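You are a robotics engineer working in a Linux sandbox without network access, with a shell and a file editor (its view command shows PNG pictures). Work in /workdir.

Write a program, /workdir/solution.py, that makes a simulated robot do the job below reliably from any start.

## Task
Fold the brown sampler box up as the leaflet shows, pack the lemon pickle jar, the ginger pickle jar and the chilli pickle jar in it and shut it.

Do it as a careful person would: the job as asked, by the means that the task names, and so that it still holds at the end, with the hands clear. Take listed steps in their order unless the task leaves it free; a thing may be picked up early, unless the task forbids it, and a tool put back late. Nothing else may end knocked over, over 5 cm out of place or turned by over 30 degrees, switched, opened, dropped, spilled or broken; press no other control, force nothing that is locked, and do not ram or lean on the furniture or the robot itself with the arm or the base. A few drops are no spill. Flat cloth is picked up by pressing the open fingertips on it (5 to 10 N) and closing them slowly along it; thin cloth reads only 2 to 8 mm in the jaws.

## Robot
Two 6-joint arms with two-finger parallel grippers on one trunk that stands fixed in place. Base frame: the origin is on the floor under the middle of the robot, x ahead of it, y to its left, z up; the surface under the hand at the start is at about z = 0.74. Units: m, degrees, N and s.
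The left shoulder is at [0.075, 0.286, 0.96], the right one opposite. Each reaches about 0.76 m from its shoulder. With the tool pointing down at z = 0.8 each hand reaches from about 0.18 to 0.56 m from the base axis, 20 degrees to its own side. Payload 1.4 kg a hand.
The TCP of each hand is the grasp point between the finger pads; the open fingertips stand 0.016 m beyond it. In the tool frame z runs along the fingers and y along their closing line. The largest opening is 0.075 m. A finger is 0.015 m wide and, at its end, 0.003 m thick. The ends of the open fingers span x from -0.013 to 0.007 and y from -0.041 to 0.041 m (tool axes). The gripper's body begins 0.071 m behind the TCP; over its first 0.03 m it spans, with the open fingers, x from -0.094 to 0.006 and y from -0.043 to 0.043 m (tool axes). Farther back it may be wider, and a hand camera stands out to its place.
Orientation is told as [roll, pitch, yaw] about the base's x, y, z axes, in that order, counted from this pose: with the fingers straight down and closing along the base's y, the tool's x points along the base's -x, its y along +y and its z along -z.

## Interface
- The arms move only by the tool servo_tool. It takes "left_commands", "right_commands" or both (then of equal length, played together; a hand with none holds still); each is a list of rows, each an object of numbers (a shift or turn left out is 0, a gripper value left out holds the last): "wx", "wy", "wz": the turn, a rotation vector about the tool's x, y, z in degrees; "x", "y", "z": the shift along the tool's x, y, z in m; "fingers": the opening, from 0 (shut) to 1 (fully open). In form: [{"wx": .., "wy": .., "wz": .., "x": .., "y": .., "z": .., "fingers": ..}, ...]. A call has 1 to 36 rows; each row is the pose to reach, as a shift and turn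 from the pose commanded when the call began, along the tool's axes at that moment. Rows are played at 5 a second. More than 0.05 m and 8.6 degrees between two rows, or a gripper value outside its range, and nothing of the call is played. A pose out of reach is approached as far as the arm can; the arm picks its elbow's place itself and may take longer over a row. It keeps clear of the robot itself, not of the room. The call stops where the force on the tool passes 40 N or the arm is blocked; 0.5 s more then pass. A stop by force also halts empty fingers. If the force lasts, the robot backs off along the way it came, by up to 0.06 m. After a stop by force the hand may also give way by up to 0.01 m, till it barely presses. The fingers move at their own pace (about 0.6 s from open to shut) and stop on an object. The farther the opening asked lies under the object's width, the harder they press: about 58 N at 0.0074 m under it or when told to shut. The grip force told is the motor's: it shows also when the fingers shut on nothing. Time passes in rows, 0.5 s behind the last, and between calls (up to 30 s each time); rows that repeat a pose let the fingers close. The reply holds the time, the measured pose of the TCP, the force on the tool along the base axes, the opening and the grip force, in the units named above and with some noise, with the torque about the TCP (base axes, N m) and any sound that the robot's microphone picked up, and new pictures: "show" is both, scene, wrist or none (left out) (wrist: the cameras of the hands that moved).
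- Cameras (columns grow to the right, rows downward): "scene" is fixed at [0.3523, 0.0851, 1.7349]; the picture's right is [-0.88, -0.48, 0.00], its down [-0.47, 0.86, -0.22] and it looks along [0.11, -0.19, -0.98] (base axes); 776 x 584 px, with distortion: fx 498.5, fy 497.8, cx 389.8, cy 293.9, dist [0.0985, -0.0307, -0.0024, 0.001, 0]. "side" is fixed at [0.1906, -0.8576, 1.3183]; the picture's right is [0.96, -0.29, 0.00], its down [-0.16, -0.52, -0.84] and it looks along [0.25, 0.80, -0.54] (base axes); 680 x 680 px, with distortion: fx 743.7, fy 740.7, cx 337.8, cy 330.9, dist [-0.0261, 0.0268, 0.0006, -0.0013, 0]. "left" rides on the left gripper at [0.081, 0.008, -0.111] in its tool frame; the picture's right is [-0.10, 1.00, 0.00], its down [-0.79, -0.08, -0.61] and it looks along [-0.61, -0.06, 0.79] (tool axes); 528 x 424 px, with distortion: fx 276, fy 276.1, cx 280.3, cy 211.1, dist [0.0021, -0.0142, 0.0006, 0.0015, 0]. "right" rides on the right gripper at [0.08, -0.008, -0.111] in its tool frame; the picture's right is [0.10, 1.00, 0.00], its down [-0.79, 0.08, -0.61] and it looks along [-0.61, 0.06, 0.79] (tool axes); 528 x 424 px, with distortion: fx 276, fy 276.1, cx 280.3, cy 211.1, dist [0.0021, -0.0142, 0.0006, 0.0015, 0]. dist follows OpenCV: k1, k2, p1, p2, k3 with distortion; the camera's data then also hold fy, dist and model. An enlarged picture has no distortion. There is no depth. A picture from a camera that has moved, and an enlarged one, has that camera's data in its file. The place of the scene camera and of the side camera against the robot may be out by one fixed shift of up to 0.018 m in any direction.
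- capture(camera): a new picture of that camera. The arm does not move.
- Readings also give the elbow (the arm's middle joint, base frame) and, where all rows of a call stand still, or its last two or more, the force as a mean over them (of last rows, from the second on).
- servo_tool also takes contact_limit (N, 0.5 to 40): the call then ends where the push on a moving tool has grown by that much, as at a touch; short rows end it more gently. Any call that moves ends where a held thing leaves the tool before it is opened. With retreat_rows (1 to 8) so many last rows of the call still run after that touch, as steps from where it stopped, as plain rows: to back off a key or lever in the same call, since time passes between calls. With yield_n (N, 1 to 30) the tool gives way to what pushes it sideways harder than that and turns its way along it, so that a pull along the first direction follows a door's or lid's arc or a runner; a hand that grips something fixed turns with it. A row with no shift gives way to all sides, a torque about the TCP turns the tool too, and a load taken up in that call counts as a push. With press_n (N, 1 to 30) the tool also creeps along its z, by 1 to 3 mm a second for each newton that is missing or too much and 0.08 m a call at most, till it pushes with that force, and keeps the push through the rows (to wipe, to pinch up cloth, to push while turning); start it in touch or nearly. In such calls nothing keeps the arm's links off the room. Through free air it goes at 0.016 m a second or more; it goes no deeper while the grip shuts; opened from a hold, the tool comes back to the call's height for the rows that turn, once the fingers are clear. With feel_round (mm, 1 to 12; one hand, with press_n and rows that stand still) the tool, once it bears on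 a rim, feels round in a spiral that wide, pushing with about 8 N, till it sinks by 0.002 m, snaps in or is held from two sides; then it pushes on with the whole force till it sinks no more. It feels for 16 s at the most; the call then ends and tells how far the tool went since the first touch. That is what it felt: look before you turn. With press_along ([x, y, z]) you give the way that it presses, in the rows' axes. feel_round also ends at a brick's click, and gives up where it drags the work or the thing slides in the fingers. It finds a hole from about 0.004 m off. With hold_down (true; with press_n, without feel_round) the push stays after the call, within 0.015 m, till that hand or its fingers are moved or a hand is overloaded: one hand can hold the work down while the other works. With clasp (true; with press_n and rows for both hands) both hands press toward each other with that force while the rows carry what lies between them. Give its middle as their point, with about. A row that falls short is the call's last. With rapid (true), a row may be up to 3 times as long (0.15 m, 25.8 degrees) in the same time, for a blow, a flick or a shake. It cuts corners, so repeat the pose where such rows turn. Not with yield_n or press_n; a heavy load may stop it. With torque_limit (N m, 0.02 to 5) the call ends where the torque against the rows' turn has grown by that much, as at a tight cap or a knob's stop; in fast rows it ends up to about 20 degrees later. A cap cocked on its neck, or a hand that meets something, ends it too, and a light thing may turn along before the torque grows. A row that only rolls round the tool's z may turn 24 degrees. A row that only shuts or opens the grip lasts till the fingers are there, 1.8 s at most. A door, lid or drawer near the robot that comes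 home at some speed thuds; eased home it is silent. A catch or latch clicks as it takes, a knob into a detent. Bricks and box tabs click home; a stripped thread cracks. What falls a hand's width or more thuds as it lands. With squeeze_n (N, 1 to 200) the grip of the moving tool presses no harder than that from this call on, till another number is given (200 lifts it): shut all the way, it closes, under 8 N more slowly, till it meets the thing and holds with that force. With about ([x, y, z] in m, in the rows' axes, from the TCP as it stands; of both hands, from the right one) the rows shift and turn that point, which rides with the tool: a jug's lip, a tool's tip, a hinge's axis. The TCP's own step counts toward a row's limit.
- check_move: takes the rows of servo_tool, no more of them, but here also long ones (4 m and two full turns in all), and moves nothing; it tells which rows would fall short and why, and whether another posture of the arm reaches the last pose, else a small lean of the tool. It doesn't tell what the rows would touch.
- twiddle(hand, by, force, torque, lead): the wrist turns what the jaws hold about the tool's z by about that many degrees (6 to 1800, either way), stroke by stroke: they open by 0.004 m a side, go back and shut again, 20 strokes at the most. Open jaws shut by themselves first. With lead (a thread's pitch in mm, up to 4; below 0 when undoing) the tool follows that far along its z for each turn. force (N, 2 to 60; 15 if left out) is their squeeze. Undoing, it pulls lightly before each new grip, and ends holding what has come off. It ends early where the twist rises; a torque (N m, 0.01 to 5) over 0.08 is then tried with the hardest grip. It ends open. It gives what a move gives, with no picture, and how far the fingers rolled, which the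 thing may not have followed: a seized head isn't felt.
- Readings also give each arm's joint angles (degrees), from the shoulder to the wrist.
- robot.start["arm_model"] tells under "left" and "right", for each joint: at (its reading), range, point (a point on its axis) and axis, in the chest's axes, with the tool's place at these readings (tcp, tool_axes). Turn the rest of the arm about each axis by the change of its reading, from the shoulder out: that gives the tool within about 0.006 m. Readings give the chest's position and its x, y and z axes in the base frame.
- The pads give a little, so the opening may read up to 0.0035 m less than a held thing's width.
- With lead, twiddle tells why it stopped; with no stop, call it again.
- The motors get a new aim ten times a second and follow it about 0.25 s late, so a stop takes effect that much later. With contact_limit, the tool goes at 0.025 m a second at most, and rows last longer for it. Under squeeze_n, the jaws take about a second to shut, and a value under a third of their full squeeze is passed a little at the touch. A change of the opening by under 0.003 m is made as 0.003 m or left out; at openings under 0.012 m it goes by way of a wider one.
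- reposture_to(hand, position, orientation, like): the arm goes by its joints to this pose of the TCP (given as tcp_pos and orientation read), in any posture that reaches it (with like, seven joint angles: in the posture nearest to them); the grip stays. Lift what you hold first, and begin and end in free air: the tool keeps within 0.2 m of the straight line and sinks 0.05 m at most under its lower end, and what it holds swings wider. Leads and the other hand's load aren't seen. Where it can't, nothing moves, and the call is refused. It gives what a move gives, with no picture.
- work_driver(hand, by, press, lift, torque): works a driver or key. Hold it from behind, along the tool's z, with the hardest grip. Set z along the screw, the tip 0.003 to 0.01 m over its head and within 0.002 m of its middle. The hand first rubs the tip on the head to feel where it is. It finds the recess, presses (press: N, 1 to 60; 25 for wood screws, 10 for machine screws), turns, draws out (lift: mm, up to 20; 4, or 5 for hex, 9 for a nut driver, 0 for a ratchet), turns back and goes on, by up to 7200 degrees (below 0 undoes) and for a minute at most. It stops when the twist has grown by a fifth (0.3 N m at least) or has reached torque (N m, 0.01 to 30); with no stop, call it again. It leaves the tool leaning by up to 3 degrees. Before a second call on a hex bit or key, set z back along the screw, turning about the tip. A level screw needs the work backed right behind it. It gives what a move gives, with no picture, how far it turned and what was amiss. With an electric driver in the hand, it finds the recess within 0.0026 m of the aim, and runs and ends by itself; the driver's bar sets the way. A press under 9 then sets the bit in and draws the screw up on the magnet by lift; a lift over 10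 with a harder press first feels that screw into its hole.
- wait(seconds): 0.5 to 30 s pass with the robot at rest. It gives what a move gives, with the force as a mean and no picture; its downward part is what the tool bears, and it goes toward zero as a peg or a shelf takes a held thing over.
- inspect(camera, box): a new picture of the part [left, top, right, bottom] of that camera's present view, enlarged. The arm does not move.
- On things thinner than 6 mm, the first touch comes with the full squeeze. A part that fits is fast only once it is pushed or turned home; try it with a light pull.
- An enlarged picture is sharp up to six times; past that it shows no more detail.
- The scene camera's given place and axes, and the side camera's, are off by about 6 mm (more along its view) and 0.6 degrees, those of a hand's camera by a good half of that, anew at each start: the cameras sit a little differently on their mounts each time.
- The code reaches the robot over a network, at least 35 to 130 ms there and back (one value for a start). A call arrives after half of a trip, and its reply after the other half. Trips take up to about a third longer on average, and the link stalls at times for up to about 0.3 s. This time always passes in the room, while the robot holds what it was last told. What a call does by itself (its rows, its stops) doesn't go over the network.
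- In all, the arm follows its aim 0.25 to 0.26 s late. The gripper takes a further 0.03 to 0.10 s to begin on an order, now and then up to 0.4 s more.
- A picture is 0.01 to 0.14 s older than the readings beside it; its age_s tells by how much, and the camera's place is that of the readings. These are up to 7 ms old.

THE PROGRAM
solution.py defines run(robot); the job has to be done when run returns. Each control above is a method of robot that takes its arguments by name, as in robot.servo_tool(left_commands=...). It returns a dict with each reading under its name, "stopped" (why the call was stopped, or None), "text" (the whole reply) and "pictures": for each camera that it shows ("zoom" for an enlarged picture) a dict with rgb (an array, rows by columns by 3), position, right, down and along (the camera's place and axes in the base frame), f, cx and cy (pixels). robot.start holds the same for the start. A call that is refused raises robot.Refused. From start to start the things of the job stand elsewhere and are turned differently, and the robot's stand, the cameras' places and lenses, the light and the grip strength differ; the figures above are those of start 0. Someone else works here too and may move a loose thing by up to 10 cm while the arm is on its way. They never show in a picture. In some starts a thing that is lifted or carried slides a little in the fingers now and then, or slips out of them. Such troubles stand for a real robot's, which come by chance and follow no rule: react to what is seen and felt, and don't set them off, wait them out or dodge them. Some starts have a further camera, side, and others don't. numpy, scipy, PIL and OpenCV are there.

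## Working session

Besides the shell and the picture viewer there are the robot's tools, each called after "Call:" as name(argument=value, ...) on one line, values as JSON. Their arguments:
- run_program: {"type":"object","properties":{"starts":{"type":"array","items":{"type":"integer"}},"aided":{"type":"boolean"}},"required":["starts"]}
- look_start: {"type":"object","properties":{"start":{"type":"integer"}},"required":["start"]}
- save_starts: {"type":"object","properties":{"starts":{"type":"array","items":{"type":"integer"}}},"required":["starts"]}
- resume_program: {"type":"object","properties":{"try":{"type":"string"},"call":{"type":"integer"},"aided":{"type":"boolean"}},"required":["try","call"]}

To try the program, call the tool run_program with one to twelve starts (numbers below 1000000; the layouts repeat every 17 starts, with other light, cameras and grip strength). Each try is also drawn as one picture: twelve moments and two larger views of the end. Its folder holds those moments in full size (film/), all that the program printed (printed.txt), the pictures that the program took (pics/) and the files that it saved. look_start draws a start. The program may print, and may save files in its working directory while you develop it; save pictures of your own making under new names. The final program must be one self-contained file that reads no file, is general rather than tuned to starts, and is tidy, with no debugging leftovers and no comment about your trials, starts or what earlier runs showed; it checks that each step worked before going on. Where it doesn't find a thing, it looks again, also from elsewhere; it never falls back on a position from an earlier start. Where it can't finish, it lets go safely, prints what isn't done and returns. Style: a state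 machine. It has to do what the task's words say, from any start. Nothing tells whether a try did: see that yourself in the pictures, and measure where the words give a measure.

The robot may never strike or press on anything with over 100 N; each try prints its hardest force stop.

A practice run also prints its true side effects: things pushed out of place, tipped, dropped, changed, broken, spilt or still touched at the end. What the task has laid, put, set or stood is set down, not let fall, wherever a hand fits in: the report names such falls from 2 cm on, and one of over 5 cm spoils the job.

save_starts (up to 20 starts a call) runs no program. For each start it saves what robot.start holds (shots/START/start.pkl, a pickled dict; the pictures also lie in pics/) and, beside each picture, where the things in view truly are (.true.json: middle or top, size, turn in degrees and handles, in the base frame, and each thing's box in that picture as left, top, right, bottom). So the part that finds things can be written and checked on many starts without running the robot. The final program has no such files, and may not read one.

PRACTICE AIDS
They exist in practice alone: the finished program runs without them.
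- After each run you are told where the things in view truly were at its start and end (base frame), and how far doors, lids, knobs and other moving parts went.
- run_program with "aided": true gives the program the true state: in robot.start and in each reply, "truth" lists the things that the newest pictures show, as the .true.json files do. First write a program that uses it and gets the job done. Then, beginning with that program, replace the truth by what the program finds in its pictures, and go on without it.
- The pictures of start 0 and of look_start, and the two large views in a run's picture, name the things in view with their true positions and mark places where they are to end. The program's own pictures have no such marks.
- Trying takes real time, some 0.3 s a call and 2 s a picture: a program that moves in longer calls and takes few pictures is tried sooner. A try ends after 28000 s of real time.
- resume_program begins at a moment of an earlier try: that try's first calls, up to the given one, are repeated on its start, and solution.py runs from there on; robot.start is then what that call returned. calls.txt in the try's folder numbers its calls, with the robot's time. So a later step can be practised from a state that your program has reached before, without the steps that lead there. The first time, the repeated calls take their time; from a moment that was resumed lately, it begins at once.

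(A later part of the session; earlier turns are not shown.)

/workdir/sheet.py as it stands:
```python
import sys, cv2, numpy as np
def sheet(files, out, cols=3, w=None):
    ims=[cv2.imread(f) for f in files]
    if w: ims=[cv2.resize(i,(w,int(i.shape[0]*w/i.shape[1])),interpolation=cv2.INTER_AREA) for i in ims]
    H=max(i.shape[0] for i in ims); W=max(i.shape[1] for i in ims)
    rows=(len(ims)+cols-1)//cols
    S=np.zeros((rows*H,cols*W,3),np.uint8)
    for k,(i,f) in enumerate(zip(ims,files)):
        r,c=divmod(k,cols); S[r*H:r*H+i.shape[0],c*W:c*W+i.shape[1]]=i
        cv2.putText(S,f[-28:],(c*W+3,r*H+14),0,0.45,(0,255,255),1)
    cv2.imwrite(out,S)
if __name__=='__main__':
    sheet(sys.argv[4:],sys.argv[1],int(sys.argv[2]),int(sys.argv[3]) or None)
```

Call:
run_program(starts=[102,103,104,105,106,107,108,109], aided=true)

```text
start 102: the program ran to its end; ended at 328 s after 131 calls; force stops 4, the hardest at 40 N; side effects: sampler is still touched; picture: runs/106_start102/film.png
truly, at the start (base frame, m): brown sampler box middle [0.341, -0.12, 0.741], turned 148.0 degrees; lemon pickle jar middle [0.472, 0.058, 0.76], turned 74.0 degrees; brown sampler box inside top [0.34, -0.122, 0.743], turned 148.0 degrees; ginger pickle jar middle [0.641, -0.131, 0.76], turned -167.0 degrees; chilli pickle jar middle [0.616, 0.123, 0.76], turned -70.0 degrees; brown sampler box left side middle [0.431, -0.176, 0.741], turned to 0.0 degrees (shut 90.0, open 0.0); brown sampler box back wall middle [0.282, -0.215, 0.741], turned to -0.0 degrees (shut 90.0, open 0.0); brown sampler box left back ear middle [0.372, -0.27, 0.741], turned to 0.0 degrees (shut 90.0, open 0.0); brown sampler box right front ear middle [0.31, 0.031, 0.741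], turned to -0.0 degrees (shut 90.0, open 0.0); brown sampler box right side middle [0.25, -0.064, 0.741], turned to 0.0 degrees (shut 90.0, open 0.0); brown sampler box front wall middle [0.399, -0.026, 0.741], turned to -0.0 degrees (shut 90.0, open 0.0); brown sampler box right back ear middle [0.192, -0.158, 0.741], turned to 0.0 degrees (shut 90.0, open 0.0); brown sampler box left front ear middle [0.49, -0.081, 0.741], turned to -0.0 degrees (shut 90.0, open 0.0); brown sampler box lid middle [0.226, -0.305, 0.741], turned to 0.0 degrees (shut 90.0, open 0.0); brown sampler box inner wall middle [0.429, 0.021, 0.741], turned to 0.0 degrees (shut 90.0, open 0.0); brown sampler box left lid wing middle [0.306, -0.358, 0.741], turned to 0.0 degrees (shut 90.0, open 0.0)
truly, at the end (base frame, m): brown sampler box middle [0.391, -0.062, 0.741], turned 142.0 degrees; lemon pickle jar middle [0.542, 0.125, 0.76], turned 82.0 degrees; brown sampler box inside top [0.39, -0.064, 0.743], turned 142.0 degrees; ginger pickle jar middle [0.641, -0.131, 0.76], turned -167.0 degrees; chilli pickle jar middle [0.616, 0.123, 0.76], turned -70.0 degrees; brown sampler box right side middle [0.31, 0.001, 0.753], turned to 27.4 degrees (shut 90.0, open 0.0); brown sampler box right back ear middle [0.242, -0.086, 0.753], turned to 0.3 degrees (shut 90.0, open 0.0); brown sampler box right front ear middle [0.379, 0.09, 0.753], turned to 0.2 degrees (shut 90.0, open 0.0); brown sampler box back wall middle [0.323, -0.15, 0.741], turned to 0.0 degrees (shut 90.0, open 0.0); brown sampler box front wall middle [0.46, 0.025, 0.742], turned to 0.5 degrees (shut 90.0, open 0.0); brown sampler box wall top middle [0.477, 0.047, 0.742], turned to -0.2 degrees (shut 90.0, open 0.0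); brown sampler box left side middle [0.458, -0.114, 0.766], turned to 82.6 degrees (shut 90.0, open 0.0); brown sampler box inner wall middle [0.494, 0.069, 0.742], turned to -0.2 degrees (shut 90.0, open 0.0); brown sampler box left back ear middle [0.39, -0.202, 0.766], turned to -0.7 degrees (shut 90.0, open 0.0); brown sampler box left front ear middle [0.527, -0.026, 0.766], turned to -0.6 degrees (shut 90.0, open 0.0); brown sampler box right lid wing middle [0.18, -0.177, 0.742], turned to 0.3 degrees (shut 90.0, open 0.0)
truly, parts that move: brown sampler box left side turns from 90 (shut) to 0 (open) degrees: 0 at the start, 0 to 141.7 on the way, 82.6 at the end; brown sampler box back wall turns from 90 (shut) to 0 (open) degrees: -0 at the start, -0 to 0.8 on the way, 0 at the end; brown sampler box left back ear turns from 90 (shut) to 0 (open) degrees: 0 at the start, -11.8 to 0.3 on the way, -0.7 at the end; brown sampler box right front ear turns from 90 (shut) to 0 (open) degrees: -0 at the start, -0 to 0.4 on the way, 0.2 at the end; brown sampler box right side turns from 90 (shut) to 0 (open) degrees: 0 at the start, 0 to 58.5 on the way, 27.4 at the end; brown sampler box front wall turns from 90 (shut) to 0 (open) degrees: -0 at the start, -0 to 1 on the way, 0.5 at the end; brown sampler box right back ear turns from 90 (shut) to 0 (open) degrees: 0 at the start, 0 to 0.4 on the way, 0.3 at the end; brown sampler box left front ear turns from 90 (shut) to 0 (open) degrees: -0 at the start, -11.5 to -0 on the way, -0.6 at the end

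start 103: the program ran to its end; ended at 390 s after 202 calls; force stops 2, the hardest at 40 N; side effects: sampler left side is still touched; picture: runs/106_start103/film.png
truly, at the start (base frame, m): brown sampler box middle [0.375, -0.111, 0.741], turned 131.0 degrees; lemon pickle jar middle [0.384, 0.126, 0.76], turned 47.0 degrees; brown sampler box inside top [0.373, -0.112, 0.743], turned 131.0 degrees; ginger pickle jar middle [0.573, 0.031, 0.76], turned 177.0 degrees; chilli pickle jar middle [0.47, 0.093, 0.76], turned 175.0 degrees; brown sampler box back wall middle [0.291, -0.183, 0.741], turned to -0.0 degrees (shut 90.0, open 0.0); brown sampler box left back ear middle [0.36, -0.263, 0.741], turned to 0.0 degrees (shut 90.0, open 0.0); brown sampler box left side middle [0.444, -0.191, 0.741], turned to 0.0 degrees (shut 90.0, open 0.0); brown sampler box right front ear middle [0.39, 0.043, 0.741], turned to 0.0 degrees (shut 90.0, open 0.0); brown sampler box right side middle [0.305, -0.03, 0.741], turned to 0.0 degrees (shut 90.0, open 0.0); brown sampler box right back ear middle [0.222, -0.103, 0.741], turned to 0.0 degrees (shut 90.0, open 0.0); brown sampler box lid middle [0.21, -0.253, 0.741], turned to 0.0 degrees (shut 90.0, open 0.0); brown sampler box front wall middle [0.459, -0.038, 0.741], turned to -0.0 degrees (shut 90.0, open 0.0); brown sampler box left lid wing middle [0.271, -0.327, 0.741], turned to 0.0 degrees (shut 90.0, open 0.0); brown sampler box left front ear middle [0.529, -0.117, 0.741], turned to -0.0 degrees (shut 90.0, open 0.0); brown sampler box wall top middle [0.48, -0.02, 0.741], turned to -0.0 degrees (shut 90.0, open 0.0)
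truly, at the end (base frame, m): brown sampler box middle [0.4, -0.055, 0.741], turned 145.0 degrees; lemon pickle jar middle [0.607, 0.017, 0.76], turned 47.0 degrees; brown sampler box inside top [0.399, -0.056, 0.743], turned 145.0 degrees; ginger pickle jar middle [0.59, 0.102, 0.76], turned -176.0 degrees; chilli pickle jar middle [0.519, 0.151, 0.76], turned -152.0 degrees; brown sampler box left back ear middle [0.399, -0.156, 0.769], turned to 90.1 degrees (shut 90.0, open 0.0); brown sampler box left side middle [0.469, -0.103, 0.766], turned to 83.3 degrees (shut 90.0, open 0.0); brown sampler box back wall middle [0.336, -0.146, 0.741], turned to 0.1 degrees (shut 90.0, open 0.0); brown sampler box left front ear middle [0.537, -0.014, 0.765], turned to -9.7 degrees (shut 90.0, open 0.0); brown sampler box front wall middle [0.463, 0.036, 0.742], turned to 0.0 degrees (shut 90.0, open 0.0); brown sampler box right back ear middle [0.301, -0.085, 0.773], turned to 95.3 degrees (shut 90.0, open 0.0); brown sampler box wall top middle [0.479, 0.059, 0.742], turned to -0.1 degrees (shut 90.0, open 0.0); brown sampler box left lid wing middle [0.352, -0.291, 0.742], turned to 0.5 degrees (shut 90.0, open 0.0); brown sampler box inner wall middle [0.495, 0.082, 0.742], turned to 0.1 degrees (shut 90.0, open 0.0); brown sampler box right side middle [0.326, -0.004, 0.765], turned to 71.3 degrees (shut 90.0, open 0.0); brown sampler box right front ear middle [0.388, 0.09, 0.764], turned to -6.4 degrees (shut 90.0, open 0.0)
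truly, parts that move: brown sampler box back wall turns from 90 (shut) to 0 (open) degrees: -0 at the start, -0.2 to 0.5 on the way, 0.1 at the end; brown sampler box left back ear turns from 90 (shut) to 0 (open) degrees: 0 at the start, -22.6 to 91.3 on the way, 90.1 at the end; brown sampler box left side turns from 90 (shut) to 0 (open) degrees: 0 at the start, 0 to 144.2 on the way, 83.3 at the end; brown sampler box right front ear turns from 90 (shut) to 0 (open) degrees: 0 at the start, -17.3 to 0.2 on the way, -6.4 at the end; brown sampler box right side turns from 90 (shut) to 0 (open) degrees: 0 at the start, 0 to 143.9 on the way, 71.3 at the end; brown sampler box right back ear turns from 90 (shut) to 0 (open) degrees: 0 at the start, -17.6 to 172.1 on the way, 95.3 at the end; brown sampler box lid turns from 90 (shut) to 0 (open) degrees: 0 at the start, -0.2 to 0.2 on the way, -0.1 at the end; brown sampler box front wall turns from 90 (shut) to 0 (open) degrees: -0 at the start, -1.7 to 1 on the way, 0 at the end

start 104: the program ran to its end; ended at 589 s after 266 calls; force stops 0; side effects: none; picture: runs/106_start104/film.png
truly, at the start (base frame, m): brown sampler box middle [0.342, -0.08, 0.741], turned 158.0 degrees; lemon pickle jar middle [0.546, 0.018, 0.76], turned -157.0 degrees; brown sampler box inside top [0.342, -0.082, 0.743], turned 158.0 degrees; ginger pickle jar middle [0.542, 0.15, 0.76], turned 4.0 degrees; chilli pickle jar middle [0.601, -0.056, 0.76], turned 177.0 degrees; brown sampler box left back ear middle [0.4, -0.222, 0.741], turned to 0.0 degrees (shut 90.0, open 0.0); brown sampler box right front ear middle [0.285, 0.063, 0.741], turned to -0.0 degrees (shut 90.0, open 0.0); brown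 sampler box back wall middle [0.302, -0.184, 0.741], turned to -0.0 degrees (shut 90.0, open 0.0); brown sampler box inner wall middle [0.404, 0.075, 0.741], turned to 0.0 degrees (shut 90.0, open 0.0); brown sampler box left lid wing middle [0.351, -0.321, 0.741], turned to 0.0 degrees (shut 90.0, open 0.0); brown sampler box wall top middle [0.394, 0.049, 0.741], turned to -0.0 degrees (shut 90.0, open 0.0); brown sampler box left side middle [0.441, -0.119, 0.741], turned to 0.0 degrees (shut 90.0, open 0.0); brown sampler box front wall middle [0.383, 0.023, 0.741], turned to -0.0 degrees (shut 90.0, open 0.0); brown sampler box lid middle [0.263, -0.283, 0.741], turned to 0.0 degrees (shut 90.0, open 0.0); leaflet middle [0.461, -0.432, 0.873], turned -123.0 degrees; brown sampler box right side middle [0.244, -0.042, 0.741], turned to 0.0 degrees (shut 90.0, open 0.0)
truly, at the end (base frame, m): brown sampler box middle [0.402, -0.026, 0.741], turned 165.0 degrees; lemon pickle jar middle [0.601, 0.109, 0.76], turned -146.0 degrees; brown sampler box inside top [0.402, -0.028, 0.743], turned 165.0 degrees; ginger pickle jar middle [0.542, 0.15, 0.76], turned 4.0 degrees; chilli pickle jar middle [0.601, -0.056, 0.76], turned 177.0 degrees; brown sampler box left side middle [0.481, -0.048, 0.766], turned to 88.7 degrees (shut 90.0, open 0.0); brown sampler box left front ear middle [0.475, 0.04, 0.767], turned to 89.6 degrees (shut 90.0, open 0.0); brown sampler box left back ear middle [0.433, -0.122, 0.767], turned to 88.4 degrees (shut 90.0, open 0.0); brown sampler box wall top middle [0.424, 0.054, 0.791], turned to 76.4 degrees (shut 90.0, open 0.0); brown sampler box left lid wing middle [0.433, -0.212, 0.83], turned to 86.0 degrees (shut 90.0, open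 0.0); brown sampler box inner wall middle [0.423, 0.05, 0.768], turned to 102.5 degrees (shut 90.0, open 0.0); brown sampler box front wall middle [0.425, 0.057, 0.766], turned to 89.6 degrees (shut 90.0, open 0.0); brown sampler box back wall middle [0.373, -0.133, 0.746], turned to 10.9 degrees (shut 90.0, open 0.0); brown sampler box right front ear middle [0.373, 0.068, 0.767], turned to 89.6 degrees (shut 90.0, open 0.0); brown sampler box lid middle [0.354, -0.204, 0.816], turned to 41.7 degrees (shut 90.0, open 0.0); brown sampler box right back ear middle [0.327, -0.093, 0.767], turned to 88.7 degrees (shut 90.0, open 0.0)
truly, parts that move: brown sampler box left back ear turns from 90 (shut) to 0 (open) degrees: 0 at the start, -19.1 to 90.8 on the way, 88.4 at the end; brown sampler box right front ear turns from 90 (shut) to 0 (open) degrees: -0 at the start, -15.2 to 89.9 on the way, 89.6 at the end; brown sampler box back wall turns from 90 (shut) to 0 (open) degrees: -0 at the start, -0.9 to 28.7 on the way, 10.9 at the end; brown sampler box inner wall turns from 90 (shut) to 0 (open) degrees: 0 at the start, -0.1 to 107.7 on the way, 102.5 at the end; brown sampler box left lid wing turns from 90 (shut) to 0 (open) degrees: 0 at the start, -0.3 to 156.8 on the way, 86 at the end; brown sampler box wall top turns from 90 (shut) to 0 (open) degrees: -0 at the start, -0.5 to 83.1 on the way, 76.4 at the end; brown sampler box left side turns from 90 (shut) to 0 (open) degrees: 0 at the start, 0 to 144.4 on the way, 88.7 at the end; brown sampler box front wall turns from 90 (shut) to 0 (open) degrees: -0 at the start, -0.1 to 90.4 on the way, 89.6 at the end

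start 105: the program ran to its end; ended at 734 s after 334 calls; force stops 1, the hardest at 46 N; side effects: none; picture: runs/106_start105/film.png
truly, at the start (base frame, m): brown sampler box middle [0.433, -0.123, 0.741], turned 160.0 degrees; lemon pickle jar middle [0.723, 0.001, 0.76], turned 47.0 degrees; brown sampler box inside top [0.433, -0.124, 0.743], turned 160.0 degrees; ginger pickle jar middle [0.615, 0.078, 0.76], turned 175.0 degrees; chilli pickle jar middle [0.593, 0.179, 0.76], turned 28.0 degrees; brown sampler box right back ear middle [0.296, -0.19, 0.741], turned to 0.0 degrees (shut 90.0, open 0.0); brown sampler box right side middle [0.334, -0.086, 0.741], turned to 0.0 degrees (shut 90.0, open 0.0); brown sampler box back wall middle [0.395, -0.227, 0.741], turned to -0.0 degrees (shut 90.0, open 0.0); brown sampler box right lid wing middle [0.267, -0.297, 0.741], turned to 0.0 degrees (shut 90.0, open 0.0); brown sampler box right front ear middle [0.373, 0.019, 0.741], turned to -0.0 degrees (shut 90.0, open 0.0); brown sampler box lid middle [0.359, -0.327, 0.741], turned to 0.0 degrees (shut 90.0, open 0.0); brown sampler box front wall middle [0.472, -0.018, 0.741], turned to -0.0 degrees (shut 90.0, open 0.0); brown sampler box left back ear middle [0.495, -0.263, 0.741], turned to 0.0 degrees (shut 90.0, open 0.0); brown sampler box wall top middle [0.481, 0.008, 0.741], turned to -0.0 degrees (shut 90.0, open 0.0); brown sampler box left side middle [0.533, -0.159, 0.741], turned to 0.0 degrees (shut 90.0, open 0.0); brown sampler box inner wall middle [0.491, 0.034, 0.741], turned to 0.0 degrees (shut 90.0, open 0.0)
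truly, at the end (base frame, m): brown sampler box middle [0.355, -0.072, 0.741], turned 170.0 degrees; lemon pickle jar middle [0.723, 0.001, 0.76], turned 47.0 degrees; brown sampler box inside top [0.355, -0.073, 0.743], turned 170.0 degrees; ginger pickle jar middle [0.416, -0.034, 0.765], turned 170.0 degrees; chilli pickle jar middle [0.393, -0.106, 0.763], turned 32.0 degrees; brown sampler box left back ear middle [0.395, -0.164, 0.766], turned to 88.7 degrees (shut 90.0, open 0.0); brown sampler box left lid wing middle [0.403, -0.258, 0.827], turned to 86.8 degrees (shut 90.0, open 0.0); brown sampler box lid middle [0.324, -0.257, 0.812], turned to 38.9 degrees (shut 90.0, open 0.0); brown sampler box back wall middle [0.337, -0.181, 0.746], turned to 10.2 degrees (shut 90.0, open 0.0); brown sampler box right back ear middle [0.288, -0.145, 0.766], turned to 88.7 degrees (shut 90.0, open 0.0); brown sampler box right lid wing middle [0.25, -0.232, 0.827], turned to 89.9 degrees (shut 90.0, open 0.0); brown sampler box left side middle [0.436, -0.086, 0.766], turned to 89.2 degrees (shut 90.0, open 0.0); brown sampler box lid flap middle [0.316, -0.302, 0.892], turned to 65.3 degrees (shut 90.0, open 0.0); brown sampler box right side middle [0.275, -0.058, 0.766], turned to 89.2 degrees (shut 90.0, open 0.0); brown sampler box wall top middle [0.369, 0.011, 0.791], turned to 89.7 degrees (shut 90.0, open 0.0); brown sampler box inner wall middle [0.369, 0.007, 0.766], turned to 89.5 degrees (shut 90.0, open 0.0)
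truly, parts that move: brown sampler box right back ear turns from 90 (shut) to 0 (open) degrees: 0 at the start, -17.3 to 124.8 on the way, 88.7 at the end; brown sampler box right side turns from 90 (shut) to 0 (open) degrees: 0 at the start, 0 to 143.8 on the way, 89.2 at the end; brown sampler box back wall turns from 90 (shut) to 0 (open) degrees: -0 at the start, -1.5 to 28.7 on the way, 10.2 at the end; brown sampler box right lid wing turns from 90 (shut) to 0 (open) degrees: 0 at the start, 0 to 164.2 on the way, 89.9 at the end; brown sampler box right front ear turns from 90 (shut) to 0 (open) degrees: -0 at the start, -17 to 89.7 on the way, 89.6 at the end; brown sampler box lid turns from 90 (shut) to 0 (open) degrees: 0 at the start, -2.8 to 55.3 on the way, 38.9 at the end; brown sampler box front wall turns from 90 (shut) to 0 (open) degrees: -0 at the start, -0.2 to 90.1 on the way, 89.4 at the end; brown sampler box left back ear turns from 90 (shut) to 0 (open) degrees: 0 at the start, -18.6 to 91.1 on the way, 88.7 at the end

start 106: the program ran to its end; ended at 103 s after 65 calls; force stops 0; side effects: none; picture: runs/106_start106/film.png
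truly, at the start (base frame, m): brown sampler box middle [0.335, -0.209, 0.741], turned 145.0 degrees; lemon pickle jar middle [0.623, 0.102, 0.76], turned 133.0 degrees; brown sampler box inside top [0.334, -0.21, 0.743], turned 145.0 degrees; ginger pickle jar middle [0.464, 0.045, 0.76], turned 64.0 degrees; chilli pickle jar middle [0.549, -0.012, 0.76], turned 119.0 degrees; brown sampler box right front ear middle [0.313, -0.056, 0.741], turned to -0.0 degrees (shut 90.0, open 0.0); brown sampler box inner wall middle [0.431, -0.072, 0.741], turned to 0.0 degrees (shut 90.0, open 0.0); brown sampler box back wall middle [0.272, -0.3, 0.741], turned to -0.0 degrees (shut 90.0, open 0.0); brown sampler box wall top middle [0.415, -0.095, 0.741], turned to -0.0 degrees (shut 90.0, open 0.0); brown sampler box left side middle [0.422, -0.27, 0.741], turned to 0.0 degrees (shut 90.0, open 0.0); brown sampler box right side middle [0.249, -0.148, 0.741], turned to 0.0 degrees (shut 90.0, open 0.0); brown sampler box front wall middle [0.399, -0.117, 0.741], turned to -0.0 degrees (shut 90.0, open 0.0); brown sampler box left back ear middle [0.359, -0.36, 0.741], turned to 0.0 degrees (shut 90.0, open 0.0); brown sampler box left front ear middle [0.487, -0.177, 0.741], turned to -0.0 degrees (shut 90.0, open 0.0); brown sampler box lid middle [0.211, -0.386, 0.741], turned to 0.0 degrees (shut 90.0, open 0.0); leaflet middle [0.477, -0.481, 0.873], turned -135.0 degrees
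truly, at the end (base frame, m): brown sampler box middle [0.335, -0.209, 0.741], turned 145.0 degrees; lemon pickle jar middle [0.623, 0.102, 0.76], turned 133.0 degrees; brown sampler box inside top [0.334, -0.21, 0.743], turned 145.0 degrees; ginger pickle jar middle [0.464, 0.045, 0.76], turned 64.0 degrees; chilli pickle jar middle [0.549, -0.012, 0.76], turned 119.0 degrees; brown sampler box inner wall middle [0.431, -0.072, 0.741], turned to 0.0 degrees (shut 90.0, open 0.0); brown sampler box wall top middle [0.415, -0.095, 0.741], turned to -0.0 degrees (shut 90.0, open 0.0); brown sampler box front wall middle [0.399, -0.117, 0.741], turned to -0.0 degrees (shut 90.0, open 0.0); brown sampler box left front ear middle [0.487, -0.177, 0.741], turned to -0.0 degrees (shut 90.0, open 0.0); brown sampler box left lid wing middle [0.287, -0.444, 0.741], turned to 0.0 degrees (shut 90.0, open 0.0); brown sampler box lid middle [0.211, -0.386, 0.741], turned to 0.0 degrees (shut 90.0, open 0.0); brown sampler box left back ear middle [0.359, -0.36, 0.741], turned to 0.0 degrees (shut 90.0, open 0.0); leaflet middle [0.477, -0.481, 0.873], turned -135.0 degrees; brown sampler box back wall middle [0.272, -0.3, 0.741], turned to -0.0 degrees (shut 90.0, open 0.0); brown sampler box right front ear middle [0.313, -0.056, 0.741], turned to -0.0 degrees (shut 90.0, open 0.0); brown sampler box lid flap middle [0.152, -0.469, 0.741], turned to 0.0 degrees (shut 90.0, open 0.0)
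truly, parts that move: brown sampler box right front ear turns from 90 (shut) to 0 (open) degrees: -0 at the start, -0 to -0 on the way, -0 at the end; brown sampler box inner wall turns from 90 (shut) to 0 (open) degrees: 0 at the start, 0 to 0 on the way, 0 at the end; brown sampler box back wall turns from 90 (shut) to 0 (open) degrees: -0 at the start, -0 to -0 on the way, -0 at the end; brown sampler box wall top turns from 90 (shut) to 0 (open) degrees: -0 at the start, -0 to -0 on the way, -0 at the end; brown sampler box left side turns from 90 (shut) to 0 (open) degrees: 0 at the start, 0 to 0 on the way, 0 at the end; brown sampler box right side turns from 90 (shut) to 0 (open) degrees: 0 at the start, 0 to 0 on the way, 0 at the end; brown sampler box front wall turns from 90 (shut) to 0 (open) degrees: -0 at the start, -0 to -0 on the way, -0 at the end; brown sampler box left back ear turns from 90 (shut) to 0 (open) degrees: 0 at the start, 0 to 0 on the way, 0 at the end

start 107: the program ran to its end; ended at 679 s after 345 calls; force stops 0; side effects: sampler front is still touched; sampler inner is still touched; picture: runs/106_start107/film.png
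truly, at the start (base frame, m): brown sampler box middle [0.308, -0.092, 0.741], turned 136.0 degrees; lemon pickle jar middle [0.474, 0.193, 0.76], turned 18.0 degrees; brown sampler box inside top [0.307, -0.093, 0.743], turned 136.0 degrees; ginger pickle jar middle [0.609, 0.067, 0.76], turned -161.0 degrees; chilli pickle jar middle [0.706, 0.008, 0.76], turned -179.0 degrees; brown sampler box left side middle [0.385, -0.165, 0.741], turned to 0.0 degrees (shut 90.0, open 0.0); brown sampler box back wall middle [0.231, -0.172, 0.741], turned to -0.0 degrees (shut 90.0, open 0.0); brown sampler box left back ear middle [0.308, -0.245, 0.741], turned to 0.0 degrees (shut 90.0, open 0.0); brown sampler box right side middle [0.231, -0.018, 0.741], turned to 0.0 degrees (shut 90.0, open 0.0); brown sampler box front wall middle [0.385, -0.011, 0.741], turned to -0.0 degrees (shut 90.0, open 0.0); brown sampler box left front ear middle [0.462, -0.083, 0.741], turned to -0.0 degrees (shut 90.0, open 0.0); brown sampler box right back ear middle [0.155, -0.099, 0.741], turned to 0.0 degrees (shut 90.0, open 0.0); brown sampler box wall top middle [0.404, 0.009, 0.741], turned to -0.0 degrees (shut 90.0, open 0.0); brown sampler box right front ear middle [0.309, 0.063, 0.741], turned to -0.0 degrees (shut 90.0, open 0.0); brown sampler box inner wall middle [0.423, 0.029, 0.741], turned to 0.0 degrees (shut 90.0, open 0.0); brown sampler box lid middle [0.158, -0.249, 0.741], turned to 0.0 degrees (shut 90.0, open 0.0)
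truly, at the end (base frame, m): brown sampler box middle [0.439, -0.04, 0.745], turned 151.0 degrees; lemon pickle jar middle [0.474, 0.193, 0.76], turned 18.0 degrees; brown sampler box inside top [0.438, -0.042, 0.746], turned 151.0 degrees; ginger pickle jar middle [0.627, 0.06, 0.76], turned -161.0 degrees; chilli pickle jar middle [0.706, 0.008, 0.76], turned -179.0 degrees; brown sampler box inner wall middle [0.478, 0.03, 0.77], turned to 103.2 degrees (shut 90.0, open 0.0); brown sampler box front wall middle [0.481, 0.036, 0.768], turned to 89.7 degrees (shut 90.0, open 0.0); brown sampler box wall top middle [0.479, 0.033, 0.794], turned to 77.2 degrees (shut 90.0, open 0.0); brown sampler box right front ear middle [0.433, 0.059, 0.767], turned to 89.6 degrees (shut 90.0, open 0.0); brown sampler box right lid wing middle [0.289, -0.127, 0.849], turned to 64.4 degrees (shut 90.0, open 0.0); brown sampler box left front ear middle [0.525, 0.007, 0.77], turned to 89.6 degrees (shut 90.0, open 0.0); brown sampler box right side middle [0.367, 0.0, 0.767], turned to 88.8 degrees (shut 90.0, open 0.0); brown sampler box lid middle [0.356, -0.182, 0.842], turned to 39.8 degrees (shut 90.0, open 0.0); brown sampler box lid flap middle [0.333, -0.217, 0.934], turned to -1.3 degrees (shut 90.0, open 0.0); brown sampler box left side middle [0.51, -0.08, 0.772], turned to 88.8 degrees (shut 90.0, open 0.0); brown sampler box right back ear middle [0.35, -0.086, 0.769], turned to 88.6 degrees (shut 90.0, open 0.0)
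truly, parts that move: brown sampler box left side turns from 90 (shut) to 0 (open) degrees: 0 at the start, 0 to 144.3 on the way, 88.8 at the end; brown sampler box back wall turns from 90 (shut) to 0 (open) degrees: -0 at the start, -0.4 to 28.8 on the way, 25.6 at the end; brown sampler box left back ear turns from 90 (shut) to 0 (open) degrees: 0 at the start, -18.8 to 95.8 on the way, 89.1 at the end; brown sampler box right side turns from 90 (shut) to 0 (open) degrees: 0 at the start, 0 to 142.8 on the way, 88.8 at the end; brown sampler box front wall turns from 90 (shut) to 0 (open) degrees: -0 at the start, -0.1 to 90 on the way, 89.7 at the end; brown sampler box left front ear turns from 90 (shut) to 0 (open) degrees: -0 at the start, -18.4 to 91.6 on the way, 89.6 at the end; brown sampler box right back ear turns from 90 (shut) to 0 (open) degrees: 0 at the start, -18.8 to 154.2 on the way, 88.6 at the end; brown sampler box wall top turns from 90 (shut) to 0 (open) degrees: -0 at the start, -0.4 to 86.5 on the way, 77.2 at the end

start 108: the program ran to its end; ended at 440 s after 214 calls; force stops 0; side effects: sampler left side is still touched; picture: runs/106_start108/film.png
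truly, at the start (base frame, m): brown sampler box middle [0.31, -0.193, 0.741], turned 141.0 degrees; lemon pickle jar middle [0.668, -0.008, 0.76], turned 36.0 degrees; brown sampler box inside top [0.309, -0.194, 0.743], turned 141.0 degrees; ginger pickle jar middle [0.493, 0.093, 0.76], turned -131.0 degrees; chilli pickle jar middle [0.538, -0.091, 0.76], turned 83.0 degrees; brown sampler box right front ear middle [0.3, -0.038, 0.741], turned to -0.0 degrees (shut 90.0, open 0.0); brown sampler box right side middle [0.228, -0.125, 0.741], turned to 0.0 degrees (shut 90.0, open 0.0); brown sampler box front wall middle [0.381, -0.107, 0.741], turned to -0.0 degrees (shut 90.0, open 0.0); brown sampler box back wall middle [0.24, -0.279, 0.741], turned to -0.0 degrees (shut 90.0, open 0.0); brown sampler box wall top middle [0.399, -0.085, 0.741], turned to -0.0 degrees (shut 90.0, open 0.0); brown sampler box right back ear middle [0.158, -0.211, 0.741], turned to 0.0 degrees (shut 90.0, open 0.0); brown sampler box inner wall middle [0.416, -0.064, 0.741], turned to 0.0 degrees (shut 90.0, open 0.0); brown sampler box left side middle [0.392, -0.26, 0.741], turned to 0.0 degrees (shut 90.0, open 0.0); brown sampler box left front ear middle [0.464, -0.173, 0.741], turned to -0.0 degrees (shut 90.0, open 0.0); brown sampler box left back ear middle [0.322, -0.345, 0.741], turned to 0.0 degrees (shut 90.0, open 0.0); brown sampler box lid middle [0.172, -0.36, 0.741], turned to 0.0 degrees (shut 90.0, open 0.0)
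truly, at the end (base frame, m): brown sampler box middle [0.416, -0.067, 0.741], turned 145.0 degrees; lemon pickle jar middle [0.668, -0.008, 0.76], turned 36.0 degrees; brown sampler box inside top [0.415, -0.068, 0.743], turned 145.0 degrees; ginger pickle jar middle [0.541, 0.135, 0.76], turned -123.0 degrees; chilli pickle jar middle [0.612, 0.029, 0.76], turned 119.0 degrees; brown sampler box left back ear middle [0.415, -0.167, 0.768], turned to 90.9 degrees (shut 90.0, open 0.0); brown sampler box left side middle [0.485, -0.114, 0.766], turned to 84.9 degrees (shut 90.0, open 0.0); brown sampler box back wall middle [0.353, -0.158, 0.742], turned to 0.2 degrees (shut 90.0, open 0.0); brown sampler box right back ear middle [0.316, -0.099, 0.774], turned to 89.8 degrees (shut 90.0, open 0.0); brown sampler box left front ear middle [0.552, -0.025, 0.766], turned to -8.5 degrees (shut 90.0, open 0.0); brown sampler box left lid wing middle [0.37, -0.303, 0.742], turned to 0.4 degrees (shut 90.0, open 0.0); brown sampler box right side middle [0.342, -0.016, 0.765], turned to 70.5 degrees (shut 90.0, open 0.0); brown sampler box front wall middle [0.48, 0.025, 0.742], turned to 0.1 degrees (shut 90.0, open 0.0); brown sampler box lid middle [0.292, -0.245, 0.742], turned to -0.1 degrees (shut 90.0, open 0.0); brown sampler box right front ear middle [0.414, 0.04, 0.774], turned to 83.7 degrees (shut 90.0, open 0.0); brown sampler box wall top middle [0.495, 0.048, 0.742], turned to -0.5 degrees (shut 90.0, open 0.0)
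truly, parts that move: brown sampler box right front ear turns from 90 (shut) to 0 (open) degrees: -0 at the start, -18 to 85.7 on the way, 83.7 at the end; brown sampler box right side turns from 90 (shut) to 0 (open) degrees: 0 at the start, 0 to 142.5 on the way, 70.5 at the end; brown sampler box front wall turns from 90 (shut) to 0 (open) degrees: -0 at the start, -0.1 to 0.9 on the way, 0.1 at the end; brown sampler box back wall turns from 90 (shut) to 0 (open) degrees: -0 at the start, -1.2 to 0.2 on the way, 0.2 at the end; brown sampler box wall top turns from 90 (shut) to 0 (open) degrees: -0 at the start, -0.6 to -0 on the way, -0.5 at the end; brown sampler box right back ear turns from 90 (shut) to 0 (open) degrees: 0 at the start, -17.9 to 154.2 on the way, 89.8 at the end; brown sampler box inner wall turns from 90 (shut) to 0 (open) degrees: 0 at the start, 0 to 0.7 on the way, 0.5 at the end; brown sampler box left side turns from 90 (shut) to 0 (open) degrees: 0 at the start, 0 to 145.2 on the way, 84.9 at the end

start 109: the program ran to its end; ended at 580 s after 268 calls; force stops 0; side effects: sampler front is still touched; sampler inner is still touched; picture: runs/106_start109/film.png
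truly, at the start (base frame, m): brown sampler box middle [0.395, -0.064, 0.741], turned 106.0 degrees; lemon pickle jar middle [0.618, -0.006, 0.76], turned 83.0 degrees; brown sampler box inside top [0.394, -0.065, 0.743], turned 106.0 degrees; ginger pickle jar middle [0.465, 0.159, 0.76], turned -145.0 degrees; chilli pickle jar middle [0.559, 0.112, 0.76], turned 107.0 degrees; brown sampler box back wall middle [0.288, -0.095, 0.741], turned to -0.0 degrees (shut 90.0, open 0.0); brown sampler box left back ear middle [0.318, -0.197, 0.741], turned to 0.0 degrees (shut 90.0, open 0.0); brown sampler box left side middle [0.424, -0.166, 0.741], turned to -0.0 degrees (shut 90.0, open 0.0); brown sampler box right back ear middle [0.26, 0.007, 0.741], turned to 0.0 degrees (shut 90.0, open 0.0); brown sampler box lid middle [0.186, -0.124, 0.741], turned to 0.0 degrees (shut 90.0, open 0.0); brown sampler box right side middle [0.366, 0.038, 0.741], turned to 0.0 degrees (shut 90.0, open 0.0); brown sampler box left lid wing middle [0.21, -0.217, 0.741], turned to 0.0 degrees (shut 90.0, open 0.0); brown sampler box right lid wing middle [0.157, -0.032, 0.741], turned to 0.0 degrees (shut 90.0, open 0.0); brown sampler box front wall middle [0.502, -0.034, 0.741], turned to -0.0 degrees (shut 90.0, open 0.0); brown sampler box left front ear middle [0.532, -0.135, 0.741], turned to -0.0 degrees (shut 90.0, open 0.0); brown sampler box wall top middle [0.529, -0.026, 0.741], turned to -0.0 degrees (shut 90.0, open 0.0)
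truly, at the end (base frame, m): brown sampler box middle [0.422, -0.024, 0.742], turned 151.0 degrees; lemon pickle jar middle [0.636, 0.028, 0.76], turned 87.0 degrees; brown sampler box inside top [0.421, -0.025, 0.743], turned 151.0 degrees; ginger pickle jar middle [0.497, 0.168, 0.76], turned -143.0 degrees; chilli pickle jar middle [0.559, 0.112, 0.76], turned 107.0 degrees; brown sampler box front wall middle [0.464, 0.052, 0.766], turned to 89.8 degrees (shut 90.0, open 0.0); brown sampler box inner wall middle [0.461, 0.046, 0.768], turned to 103.6 degrees (shut 90.0, open 0.0); brown sampler box wall top middle [0.463, 0.049, 0.791], turned to 76.9 degrees (shut 90.0, open 0.0); brown sampler box right front ear middle [0.417, 0.075, 0.767], turned to 89.6 degrees (shut 90.0, open 0.0); brown sampler box right lid wing middle [0.277, -0.111, 0.847], turned to 66.0 degrees (shut 90.0, open 0.0); brown sampler box left front ear middle [0.509, 0.023, 0.767], turned to 89.6 degrees (shut 90.0, open 0.0); brown sampler box right side middle [0.35, 0.016, 0.766], turned to 88.7 degrees (shut 90.0, open 0.0); brown sampler box lid flap middle [0.326, -0.198, 0.932], turned to -1.2 degrees (shut 90.0, open 0.0); brown sampler box lid middle [0.344, -0.165, 0.838], turned to 44.0 degrees (shut 90.0, open 0.0); brown sampler box left side middle [0.494, -0.064, 0.766], turned to 88.8 degrees (shut 90.0, open 0.0); brown sampler box right back ear middle [0.334, -0.071, 0.767], turned to 89.1 degrees (shut 90.0, open 0.0)
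truly, parts that move: brown sampler box back wall turns from 90 (shut) to 0 (open) degrees: -0 at the start, -0.6 to 29 on the way, 24.4 at the end; brown sampler box left back ear turns from 90 (shut) to 0 (open) degrees: 0 at the start, -20.3 to 91.3 on the way, 88.8 at the end; brown sampler box left side turns from 90 (shut) to 0 (open) degrees: -0 at the start, -0 to 144.9 on the way, 88.8 at the end; brown sampler box right back ear turns from 90 (shut) to 0 (open) degrees: 0 at the start, -20 to 156.4 on the way, 89.1 at the end; brown sampler box lid turns from 90 (shut) to 0 (open) degrees: 0 at the start, -2.9 to 63.3 on the way, 44 at the end; brown sampler box right side turns from 90 (shut) to 0 (open) degrees: 0 at the start, 0 to 143.2 on the way, 88.7 at the end; brown sampler box left lid wing turns from 90 (shut) to 0 (open) degrees: 0 at the start, 0 to 0.7 on the way, 0.6 at the end; brown sampler box right lid wing turns from 90 (shut) to 0 (open) degrees: 0 at the start, 0 to 66.1 on the way, 66 at the end
```

```bash
cd /workdir && python3 br.py 106 2
```

```text
## 106_start102 L0 su0 ct14 ct25 c c c p b53 c c REC74 ct83 c REC93 ct102 c REC112 ct121 c ['END call 131 t327 cpu29']
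   ! claw_wall:1464 stopped in row 2 (right hand): the force on the tool passed its limit at 40 N
TROUBLE stopped in row 2 (right hand): the force on the tool passed its limit at 40 N (the readings are from after the stop); the commanded pose is now the measured one [('claw_wall', 1464), ('go', 1023)]
  a25-27  box(390 -54 55 t0) err(14 3 1.8)
   ! claw_wall:1468 stopped in row 3 (right hand): the force on the tool passed its limit at 40 N
TROUBLE stopped in row 3 (right hand): the force on the tool passed its limit at 40 N (the readings are from after the stop); the commanded pose is now the measured one [('claw_wall', 1468), ('go', 1023)]
  a33-35 
   ! claw_wall:1468 stopped in row 5 (right hand): the force on the tool passed its limit at 40 N
TROUBLE stopped in row 5 (right hand): the force on the tool passed its limit at 40 N (the readings are from after the stop); the commanded pose is now the measured one [('claw_wall', 1468), ('go', 1023)]
  a41-43 
   ! claw_wall:1468 stopped in row 4 (right hand): the force on the tool passed its limit at 40 N
TROUBLE stopped in row 4 (right hand): the force on the tool passed its limit at 40 N (the readings are from after the stop); the commanded pose is now the measured one [('claw_wall', 1468), ('go', 1023)]
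  a49-51  box(391 -62 52 t0) err(8 7 0.5)
## 106_start103 L1 su0 ct14 REC42 ct51 ct62 c c c p b92 c REC106 ct115 c c c p b140 be145 REC154 ct167 be168 fe183 ['END call 202 t388 cpu55']
  a3 L survey:1378 s0.72 z5 err(7 5 -0.1)
TROUBLE a pose is out of reach [('clear_table', 1390), ('shift_jar', 1340), ('set_down', 1298), ('go', 1023)]
  a14-16 
   ! claw_wall:1466 stopped in row 12 (right hand): the held thing left the tool
   ! claw_wall:1466 stopped in row 3 (right hand): the held thing left the tool
   ! claw_wall:1468 stopped in row 4 (right hand): the held thing left the tool
   ! claw_wall:1466 stopped in row 1 (right hand): the force on the tool passed its limit at 40 N
TROUBLE stopped in row 1 (right hand): the force on the tool passed its limit at 40 N (the readings are from after the stop); the commanded pose is now the measured one [('claw_wall', 1466), ('go', 1023)]
  a38-40 
   ! claw_wall:1468 stopped in row 4 (right hand): the held thing left the tool
  a55 R approach<fold_ear:1530 0:3.5/0.56 15:3.3/0.56
   ! fold_ear:1531 stopped in row 29 (left hand): the force on the tool passed its limit at 40 N
TROUBLE stopped in row 29 (left hand): the force on the tool passed its limit at 40 N (the readings are from after the stop); the commanded pose is now the measured one [('back_ears', 1508), ('fold_ear', 1531),
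  a56-58  NBea=172-172
  a72 LS fold_ear:1533 0:16.7/0.74 [NFea 74] Fwa=83-3 Nwa=71-3 NFea=-6+81
  a75 LS fold_ear:1533 0:17.3/0.83 [FFea -10] FFea=-10-1
TROUBLE the far front ear does not stay in [('front_ears', 1524), ('fold_ear', 1533)]
  a77-79 
## 106_start104 L2 su0 ct14 REC26 ct35 c c c p b63 c c c p b94 be99 fe114 ro131 lo152 bw158 cl169 wi183 fl216 pa229 REC236 ct245 pa245 REC251 ct260 pa260 ['END call 266 t588 cpu87']
  a7 L pick<shift_jar:1339 s0.86 z5 err(-3 2 0.6)
   ! set_down<shift_jar:1340 left hand OOR: row 6 (row 6: the arm can't take that pose from this posture; short by 0.02 m and 0.0 degrees)
TROUBLE a pose is out of reach [('clear_table', 1390), ('shift_jar', 1340), ('set_down', 1302), ('go', 1023)]
  a8-10 
   ! claw_wall:1468 stopped in row 4 (right hand): the held thing left the tool
  a88 S find_jars<pack:1829 s0.86 z2 top=76+1 lid=42-3
TROUBLE the chilli jar is not where it was seen [('pack', 1839), ('pack_jar', 1846), ('pick', 1277), ('look_at_jar', 1271)]
  a90-92 
  a96 S find_jars<pack:1829 s0.82 z2 lid=42-3
  a97 R look_out<look_at_jar:1271 NONE
TROUBLE the chilli jar is not where it was seen [('pack', 1839), ('pack_jar', 1846), ('pick', 1277), ('look_at_jar', 1271)]
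  a98-100 
  a104 S find_jars<pack:1829 s0.81 z2 lid=42-3
  a105 R look_out<look_at_jar:1271 s0.78 z10 bac=11+3
TROUBLE the chilli jar is not where it was seen [('pack', 1839), ('pack_jar', 1846), ('pick', 1277), ('look_at_jar', 1271)]
  a106-108 
## 106_start105 L3 su0 ct14 PULL15 ct23 c c c p b51 c c c p b82 be87 fe102 ro119 lo140 bw162 cl173 REC181 ct195 cl196 wi211 fl244 pa257 REC279 ct289 pa289 REC307 ct316 pa316 ['END call 334 t733 cpu104']
  a59 SL carry<crease_lid:1709 0:19.9/0.65 15:20.0/0.65 NBea=89+7 box(409 -34 60 t0)
   ! travel<approach:1109 right hand OOR: row 15 (row 15: the arm would meet the robot's body; short by 0.01 m and 9.0 degrees)
TROUBLE a pose is out of reach [('crease_lid', 1716), ('approach', 1109), ('travel', 1037), ('go', 1023)]
  a61-63  bac=19-4 box(410 -34 61 t24)
   ! free_hand:1938 right hand OOR: row 2 (row 2: joint 4 at its end (1 is at the shoulder); short by 0.01 m and 0.0 degrees)
  a99 L pick<pack_jar:1846 NONE
   ! set_down<pack_jar:1847 stopped in row 19 (left hand): the force on the tool passed its limit at 46 N
TROUBLE stopped in row 19 (left hand): the force on the tool passed its limit at 46 N (the readings are from after the stop); the commanded pose is now the measured one [('pack', 1839), ('pack_jar', 1847), ('se
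  a100-102  top=90-13 inn=89+12 box(355 -72 80 t0) err(44 40 -5.3)
   ! free_hand:1933 stopped in row 1 (left hand): the force on the tool changed by as much as was asked; the commanded pose now lies on the row's line, as far along as the tool got
  a110 R look_out<find_jars:1228 NONE bac=10+9 lid=39-4
  a111 L look_out<look_at_jar:1271 s0.67 z18 bac=10+4 fla=65+2 Nwi=90+6
TROUBLE the ginger jar is not where it was seen [('pack', 1839), ('pack_jar', 1846), ('pick', 1277), ('look_at_jar', 1271)]
  a112-114  FBea=89-1
  a122 R look_out<find_jars:1228 s0.87 z6 bac=10+2 NBea=89+1
  a123 L look_out<look_at_jar:1271 s0.67 z5 lid=39-1 Nwi=90+5
TROUBLE the ginger jar is not where it was seen [('pack', 1839), ('pack_jar', 1846), ('pick', 1277), ('look_at_jar', 1271)]
  a124-126 
## 106_start106 L4 su0 ct14 REC20 ct29 REC35 ct44 REC50 ct59 ['END call 65 t102 cpu17']
  a6 L look_out<look_at_jar:1271 s0.79 z4 err(0 5 -0.5)
TROUBLE the chilli jar is not where it was seen [('clear_table', 1390), ('shift_jar', 1339), ('pick', 1277), ('look_at_jar', 1271)]
  a7-9 
TROUBLE the chilli jar is not where it was seen [('clear_table', 1390), ('shift_jar', 1339), ('pick', 1277), ('look_at_jar', 1271)]
  a15-17 
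  a19 LS look_round:1977 0:27.7/0.81 err(2 7 -0.4)
TROUBLE the chilli jar is not where it was seen [('clear_table', 1390), ('shift_jar', 1339), ('pick', 1277), ('look_at_jar', 1271)]
  a23-25 
TROUBLE the chilli jar is not where it was seen [('clear_table', 1390), ('shift_jar', 1339), ('pick', 1277), ('look_at_jar', 1271)]
  a31-33 
## 106_start107 L5 su0 ct14 c c c p b41 c c c p b70 be75 fe99 ro116 lo137 REC160 ct173 ct179 ct190 ro191 lo211 REC234 ct247 ro248 lo267 bw273 cl284 wi301 REC318 ct331 wi332 ['END call 345 t679 cpu90']
   ! claw_wall:1468 stopped in row 7 (right hand): the held thing left the tool
  a48 R approach<lock_front:1645 0:5.4/0.83 Fwa=89-3 FFea=90-3
TROUBLE the tabs did not click into their slots [('lock_front', 1653)]
  a49-51  top=72-9 inn=108+6 box(355 -127 52 t0) err(-11 5 0.2)
   ! press_far_wall<roll_front:1633 stopped in row 1 (left hand): the held thing left the tool
  a67 R approach<lock_front:1645 0:3.4/0.81 fro=90+2 Fwa=89-2
TROUBLE the tabs did not click into their slots [('lock_front', 1653)]
  a68-70  top=74-10 inn=106+8
  a94 SL carry<wings:1747 0:10.8/0.51 15:10.5/0.50 fro=90-1 box(441 -40 61 t5)
  a98 SR bend_wing:1774 0:31.1/0.77 lid=40+4 fla=-1-2 Nwi=64+0 box(439 -35 60 t1) err(-17 4 0.0)
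TROUBLE a pose is out of reach [('wings', 1754), ('squeeze_wing', 1787), ('go', 1023)]
  a101-103 
  a109 SL carry<wings:1747 0:24.4/0.67 box(439 -40 61 t2)
TROUBLE a pose is out of reach [('wings', 1754), ('squeeze_wing', 1787), ('go', 1023)]
  a112-114 
## 106_start108 L6 su0 ct14 REC30 ct39 ct50 c c c p b78 c c c p b109 be114 fe129 REC143 ct156 ct167 fe168 REC181 ct194 ct205 fe206 ['END call 214 t439 cpu58']
  a8 L shift_jar<clear_table:1390 NONE
  a9 R look_out<look_at_jar:1271 NONE
TROUBLE the chilli jar is not where it was seen [('clear_table', 1390), ('shift_jar', 1339), ('pick', 1277), ('look_at_jar', 1271)]
  a10-12 
   ! claw_wall:1468 stopped in row 5 (right hand): the held thing left the tool
  a51 L approach<fold_ear:1530 0:3.3/0.62 15:2.9/0.59 Fwa=85-0 box(406 -60 56 t0) err(6 10 -0.2)
  a52 LS fold_ear:1533 0:17.3/0.68 [NFea 19] Fwa=85-6 Nwa=73-3 NFea=80-61 err(11 7 -0.3)
TROUBLE the near front ear does not stay in [('front_ears', 1523), ('fold_ear', 1533)]
  a54-56 
  a66 L approach<fold_ear:1530 0:4.3/0.69 Fwa=85+0 Nwa=73+1 box(411 -63 55 t0) err(6 9 0.5)
  a67 LS fold_ear:1533 0:18.8/0.73 [NFea 85] Fwa=85-6 Nwa=70-2 NFea=84+1 err(11 6 -0.5)
TROUBLE a pose is out of reach [('front_ears', 1524), ('fold_ear', 1530), ('approach', 1109), ('travel', 1032)]
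  a69-71 
  a80 R approach<take_far_wall:1152 0:10.4/0.71 NFea=84-2
TROUBLE a pose is out of reach [('front_ears', 1524), ('fold_ear', 1530), ('approach', 1109), ('travel', 1032)]
  a81-83  Fwa=85-1 box(416 -67 55 t0) err(6 11 0.4)
## 106_start109 L7 su0 ct14 ct34 c c c p b63 c c c p b91 be96 fe111 ro128 lo149 bw157 cl168 wi182 REC196 ct209 wi210 REC220 ct233 wi234 REC244 ct257 wi258 ['END call 268 t580 cpu84']
   ! claw_wall:1466 stopped in row 12 (right hand): the held thing left the tool
   ! claw_wall:1468 stopped in row 4 (right hand): the held thing left the tool
  a67 SR bend_wing:1774 0:24.9/0.71 lid=44-0 Nwi=66+12
  a69 R approach<squeeze_wing:1785 0:5.6/0.73 Nwi=66+8
TROUBLE a pose is out of reach [('wings', 1754), ('squeeze_wing', 1787), ('go', 1023)]
  a70-72 
  a78 R approach<squeeze_wing:1785 0:6.0/0.80 Nwi=66+1 err(-3 -3 -0.6)
TROUBLE a pose is out of reach [('wings', 1754), ('squeeze_wing', 1787), ('go', 1023)]
  a79-81 
  a86 L approach<take_front_wall:1161 0:9.6/0.81 FBea=89-3
  a87 R approach<squeeze_wing:1785 0:6.8/0.82 Nwi=66+0 box(419 -29 61 t0)
TROUBLE a pose is out of reach [('wings', 1754), ('squeeze_wing', 1787), ('go', 1023)]
  a88-90 
  a96 R approach<squeeze_wing:1785 0:6.9/0.83 Nwi=66+1 box(422 -24 61 t0) err(-3 -5 -0.4)
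TROUBLE a pose is out of reach [('wings', 1754), ('squeeze_wing', 1787), ('go', 1023)]
  a97-99  inn=104-2
17:38
```

```bash
cd /workdir && python3 sheet.py v/a.png 4 400 runs/106_start104/a089.png runs/106_start104/a097.png runs/106_start104/a105.png runs/106_start106/a006.png runs/106_start108/a009.png runs/106_start108/a008.png runs/106_start105/a111.png runs/106_start105/a100.png; ls runs/106_start106/pics | head -30; cat runs/106_start106/log.txt | head -20
```

```text
000_left.json
000_left.png
000_right.json
000_right.png
000_scene.json
000_scene.png
000_side.json
000_side.png
003_scene.json
003_scene.png
004_scene.json
004_scene.png
006_right.json
006_right.png
009_right.json
009_right.png
013_left.json
013_left.png
015_left.json
015_left.png
018_scene.json
018_scene.png
021_left.json
021_left.png
022_zoom.json
022_zoom.png
023_left.json
023_left.png
024_right.json
024_right.png
== survey call 0 t0 cpu1
  a0 S survey:1371 s0.84 z0 box(335 -209 55 t0) err(-7 9 0.0)
  a1 R survey:1378 s0.85 z4 err(-2 6 -0.2)
== clear_table call 14 t32 cpu8
  a6 L look_out<look_at_jar:1271 s0.79 z4 err(0 5 -0.5)
TROUBLE the chilli jar is not where it was seen [('clear_table', 1390), ('shift_jar', 1339), ('pick', 1277), ('look_at_jar', 1271)]
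  a7-9 
clear_table: the chilli jar is not where it was seen
== recover call 20 t39 cpu10
== clear_table call 29 t55 cpu11
TROUBLE the chilli jar is not where it was seen [('clear_table', 1390), ('shift_jar', 1339), ('pick', 1277), ('look_at_jar', 1271)]
  a15-17 
clear_table: the chilli jar is not where it was seen
== recover call 35 t61 cpu13
  a19 LS look_round:1977 0:27.7/0.81 err(2 7 -0.4)
== clear_table call 44 t76 cpu14
TROUBLE the chilli jar is not where it was seen [('clear_table', 1390), ('shift_jar', 1339), ('pick', 1277), ('look_at_jar', 1271)]
  a23-25 
clear_table: the chilli jar is not where it was seen
== recover call 50 t82 cpu15
```

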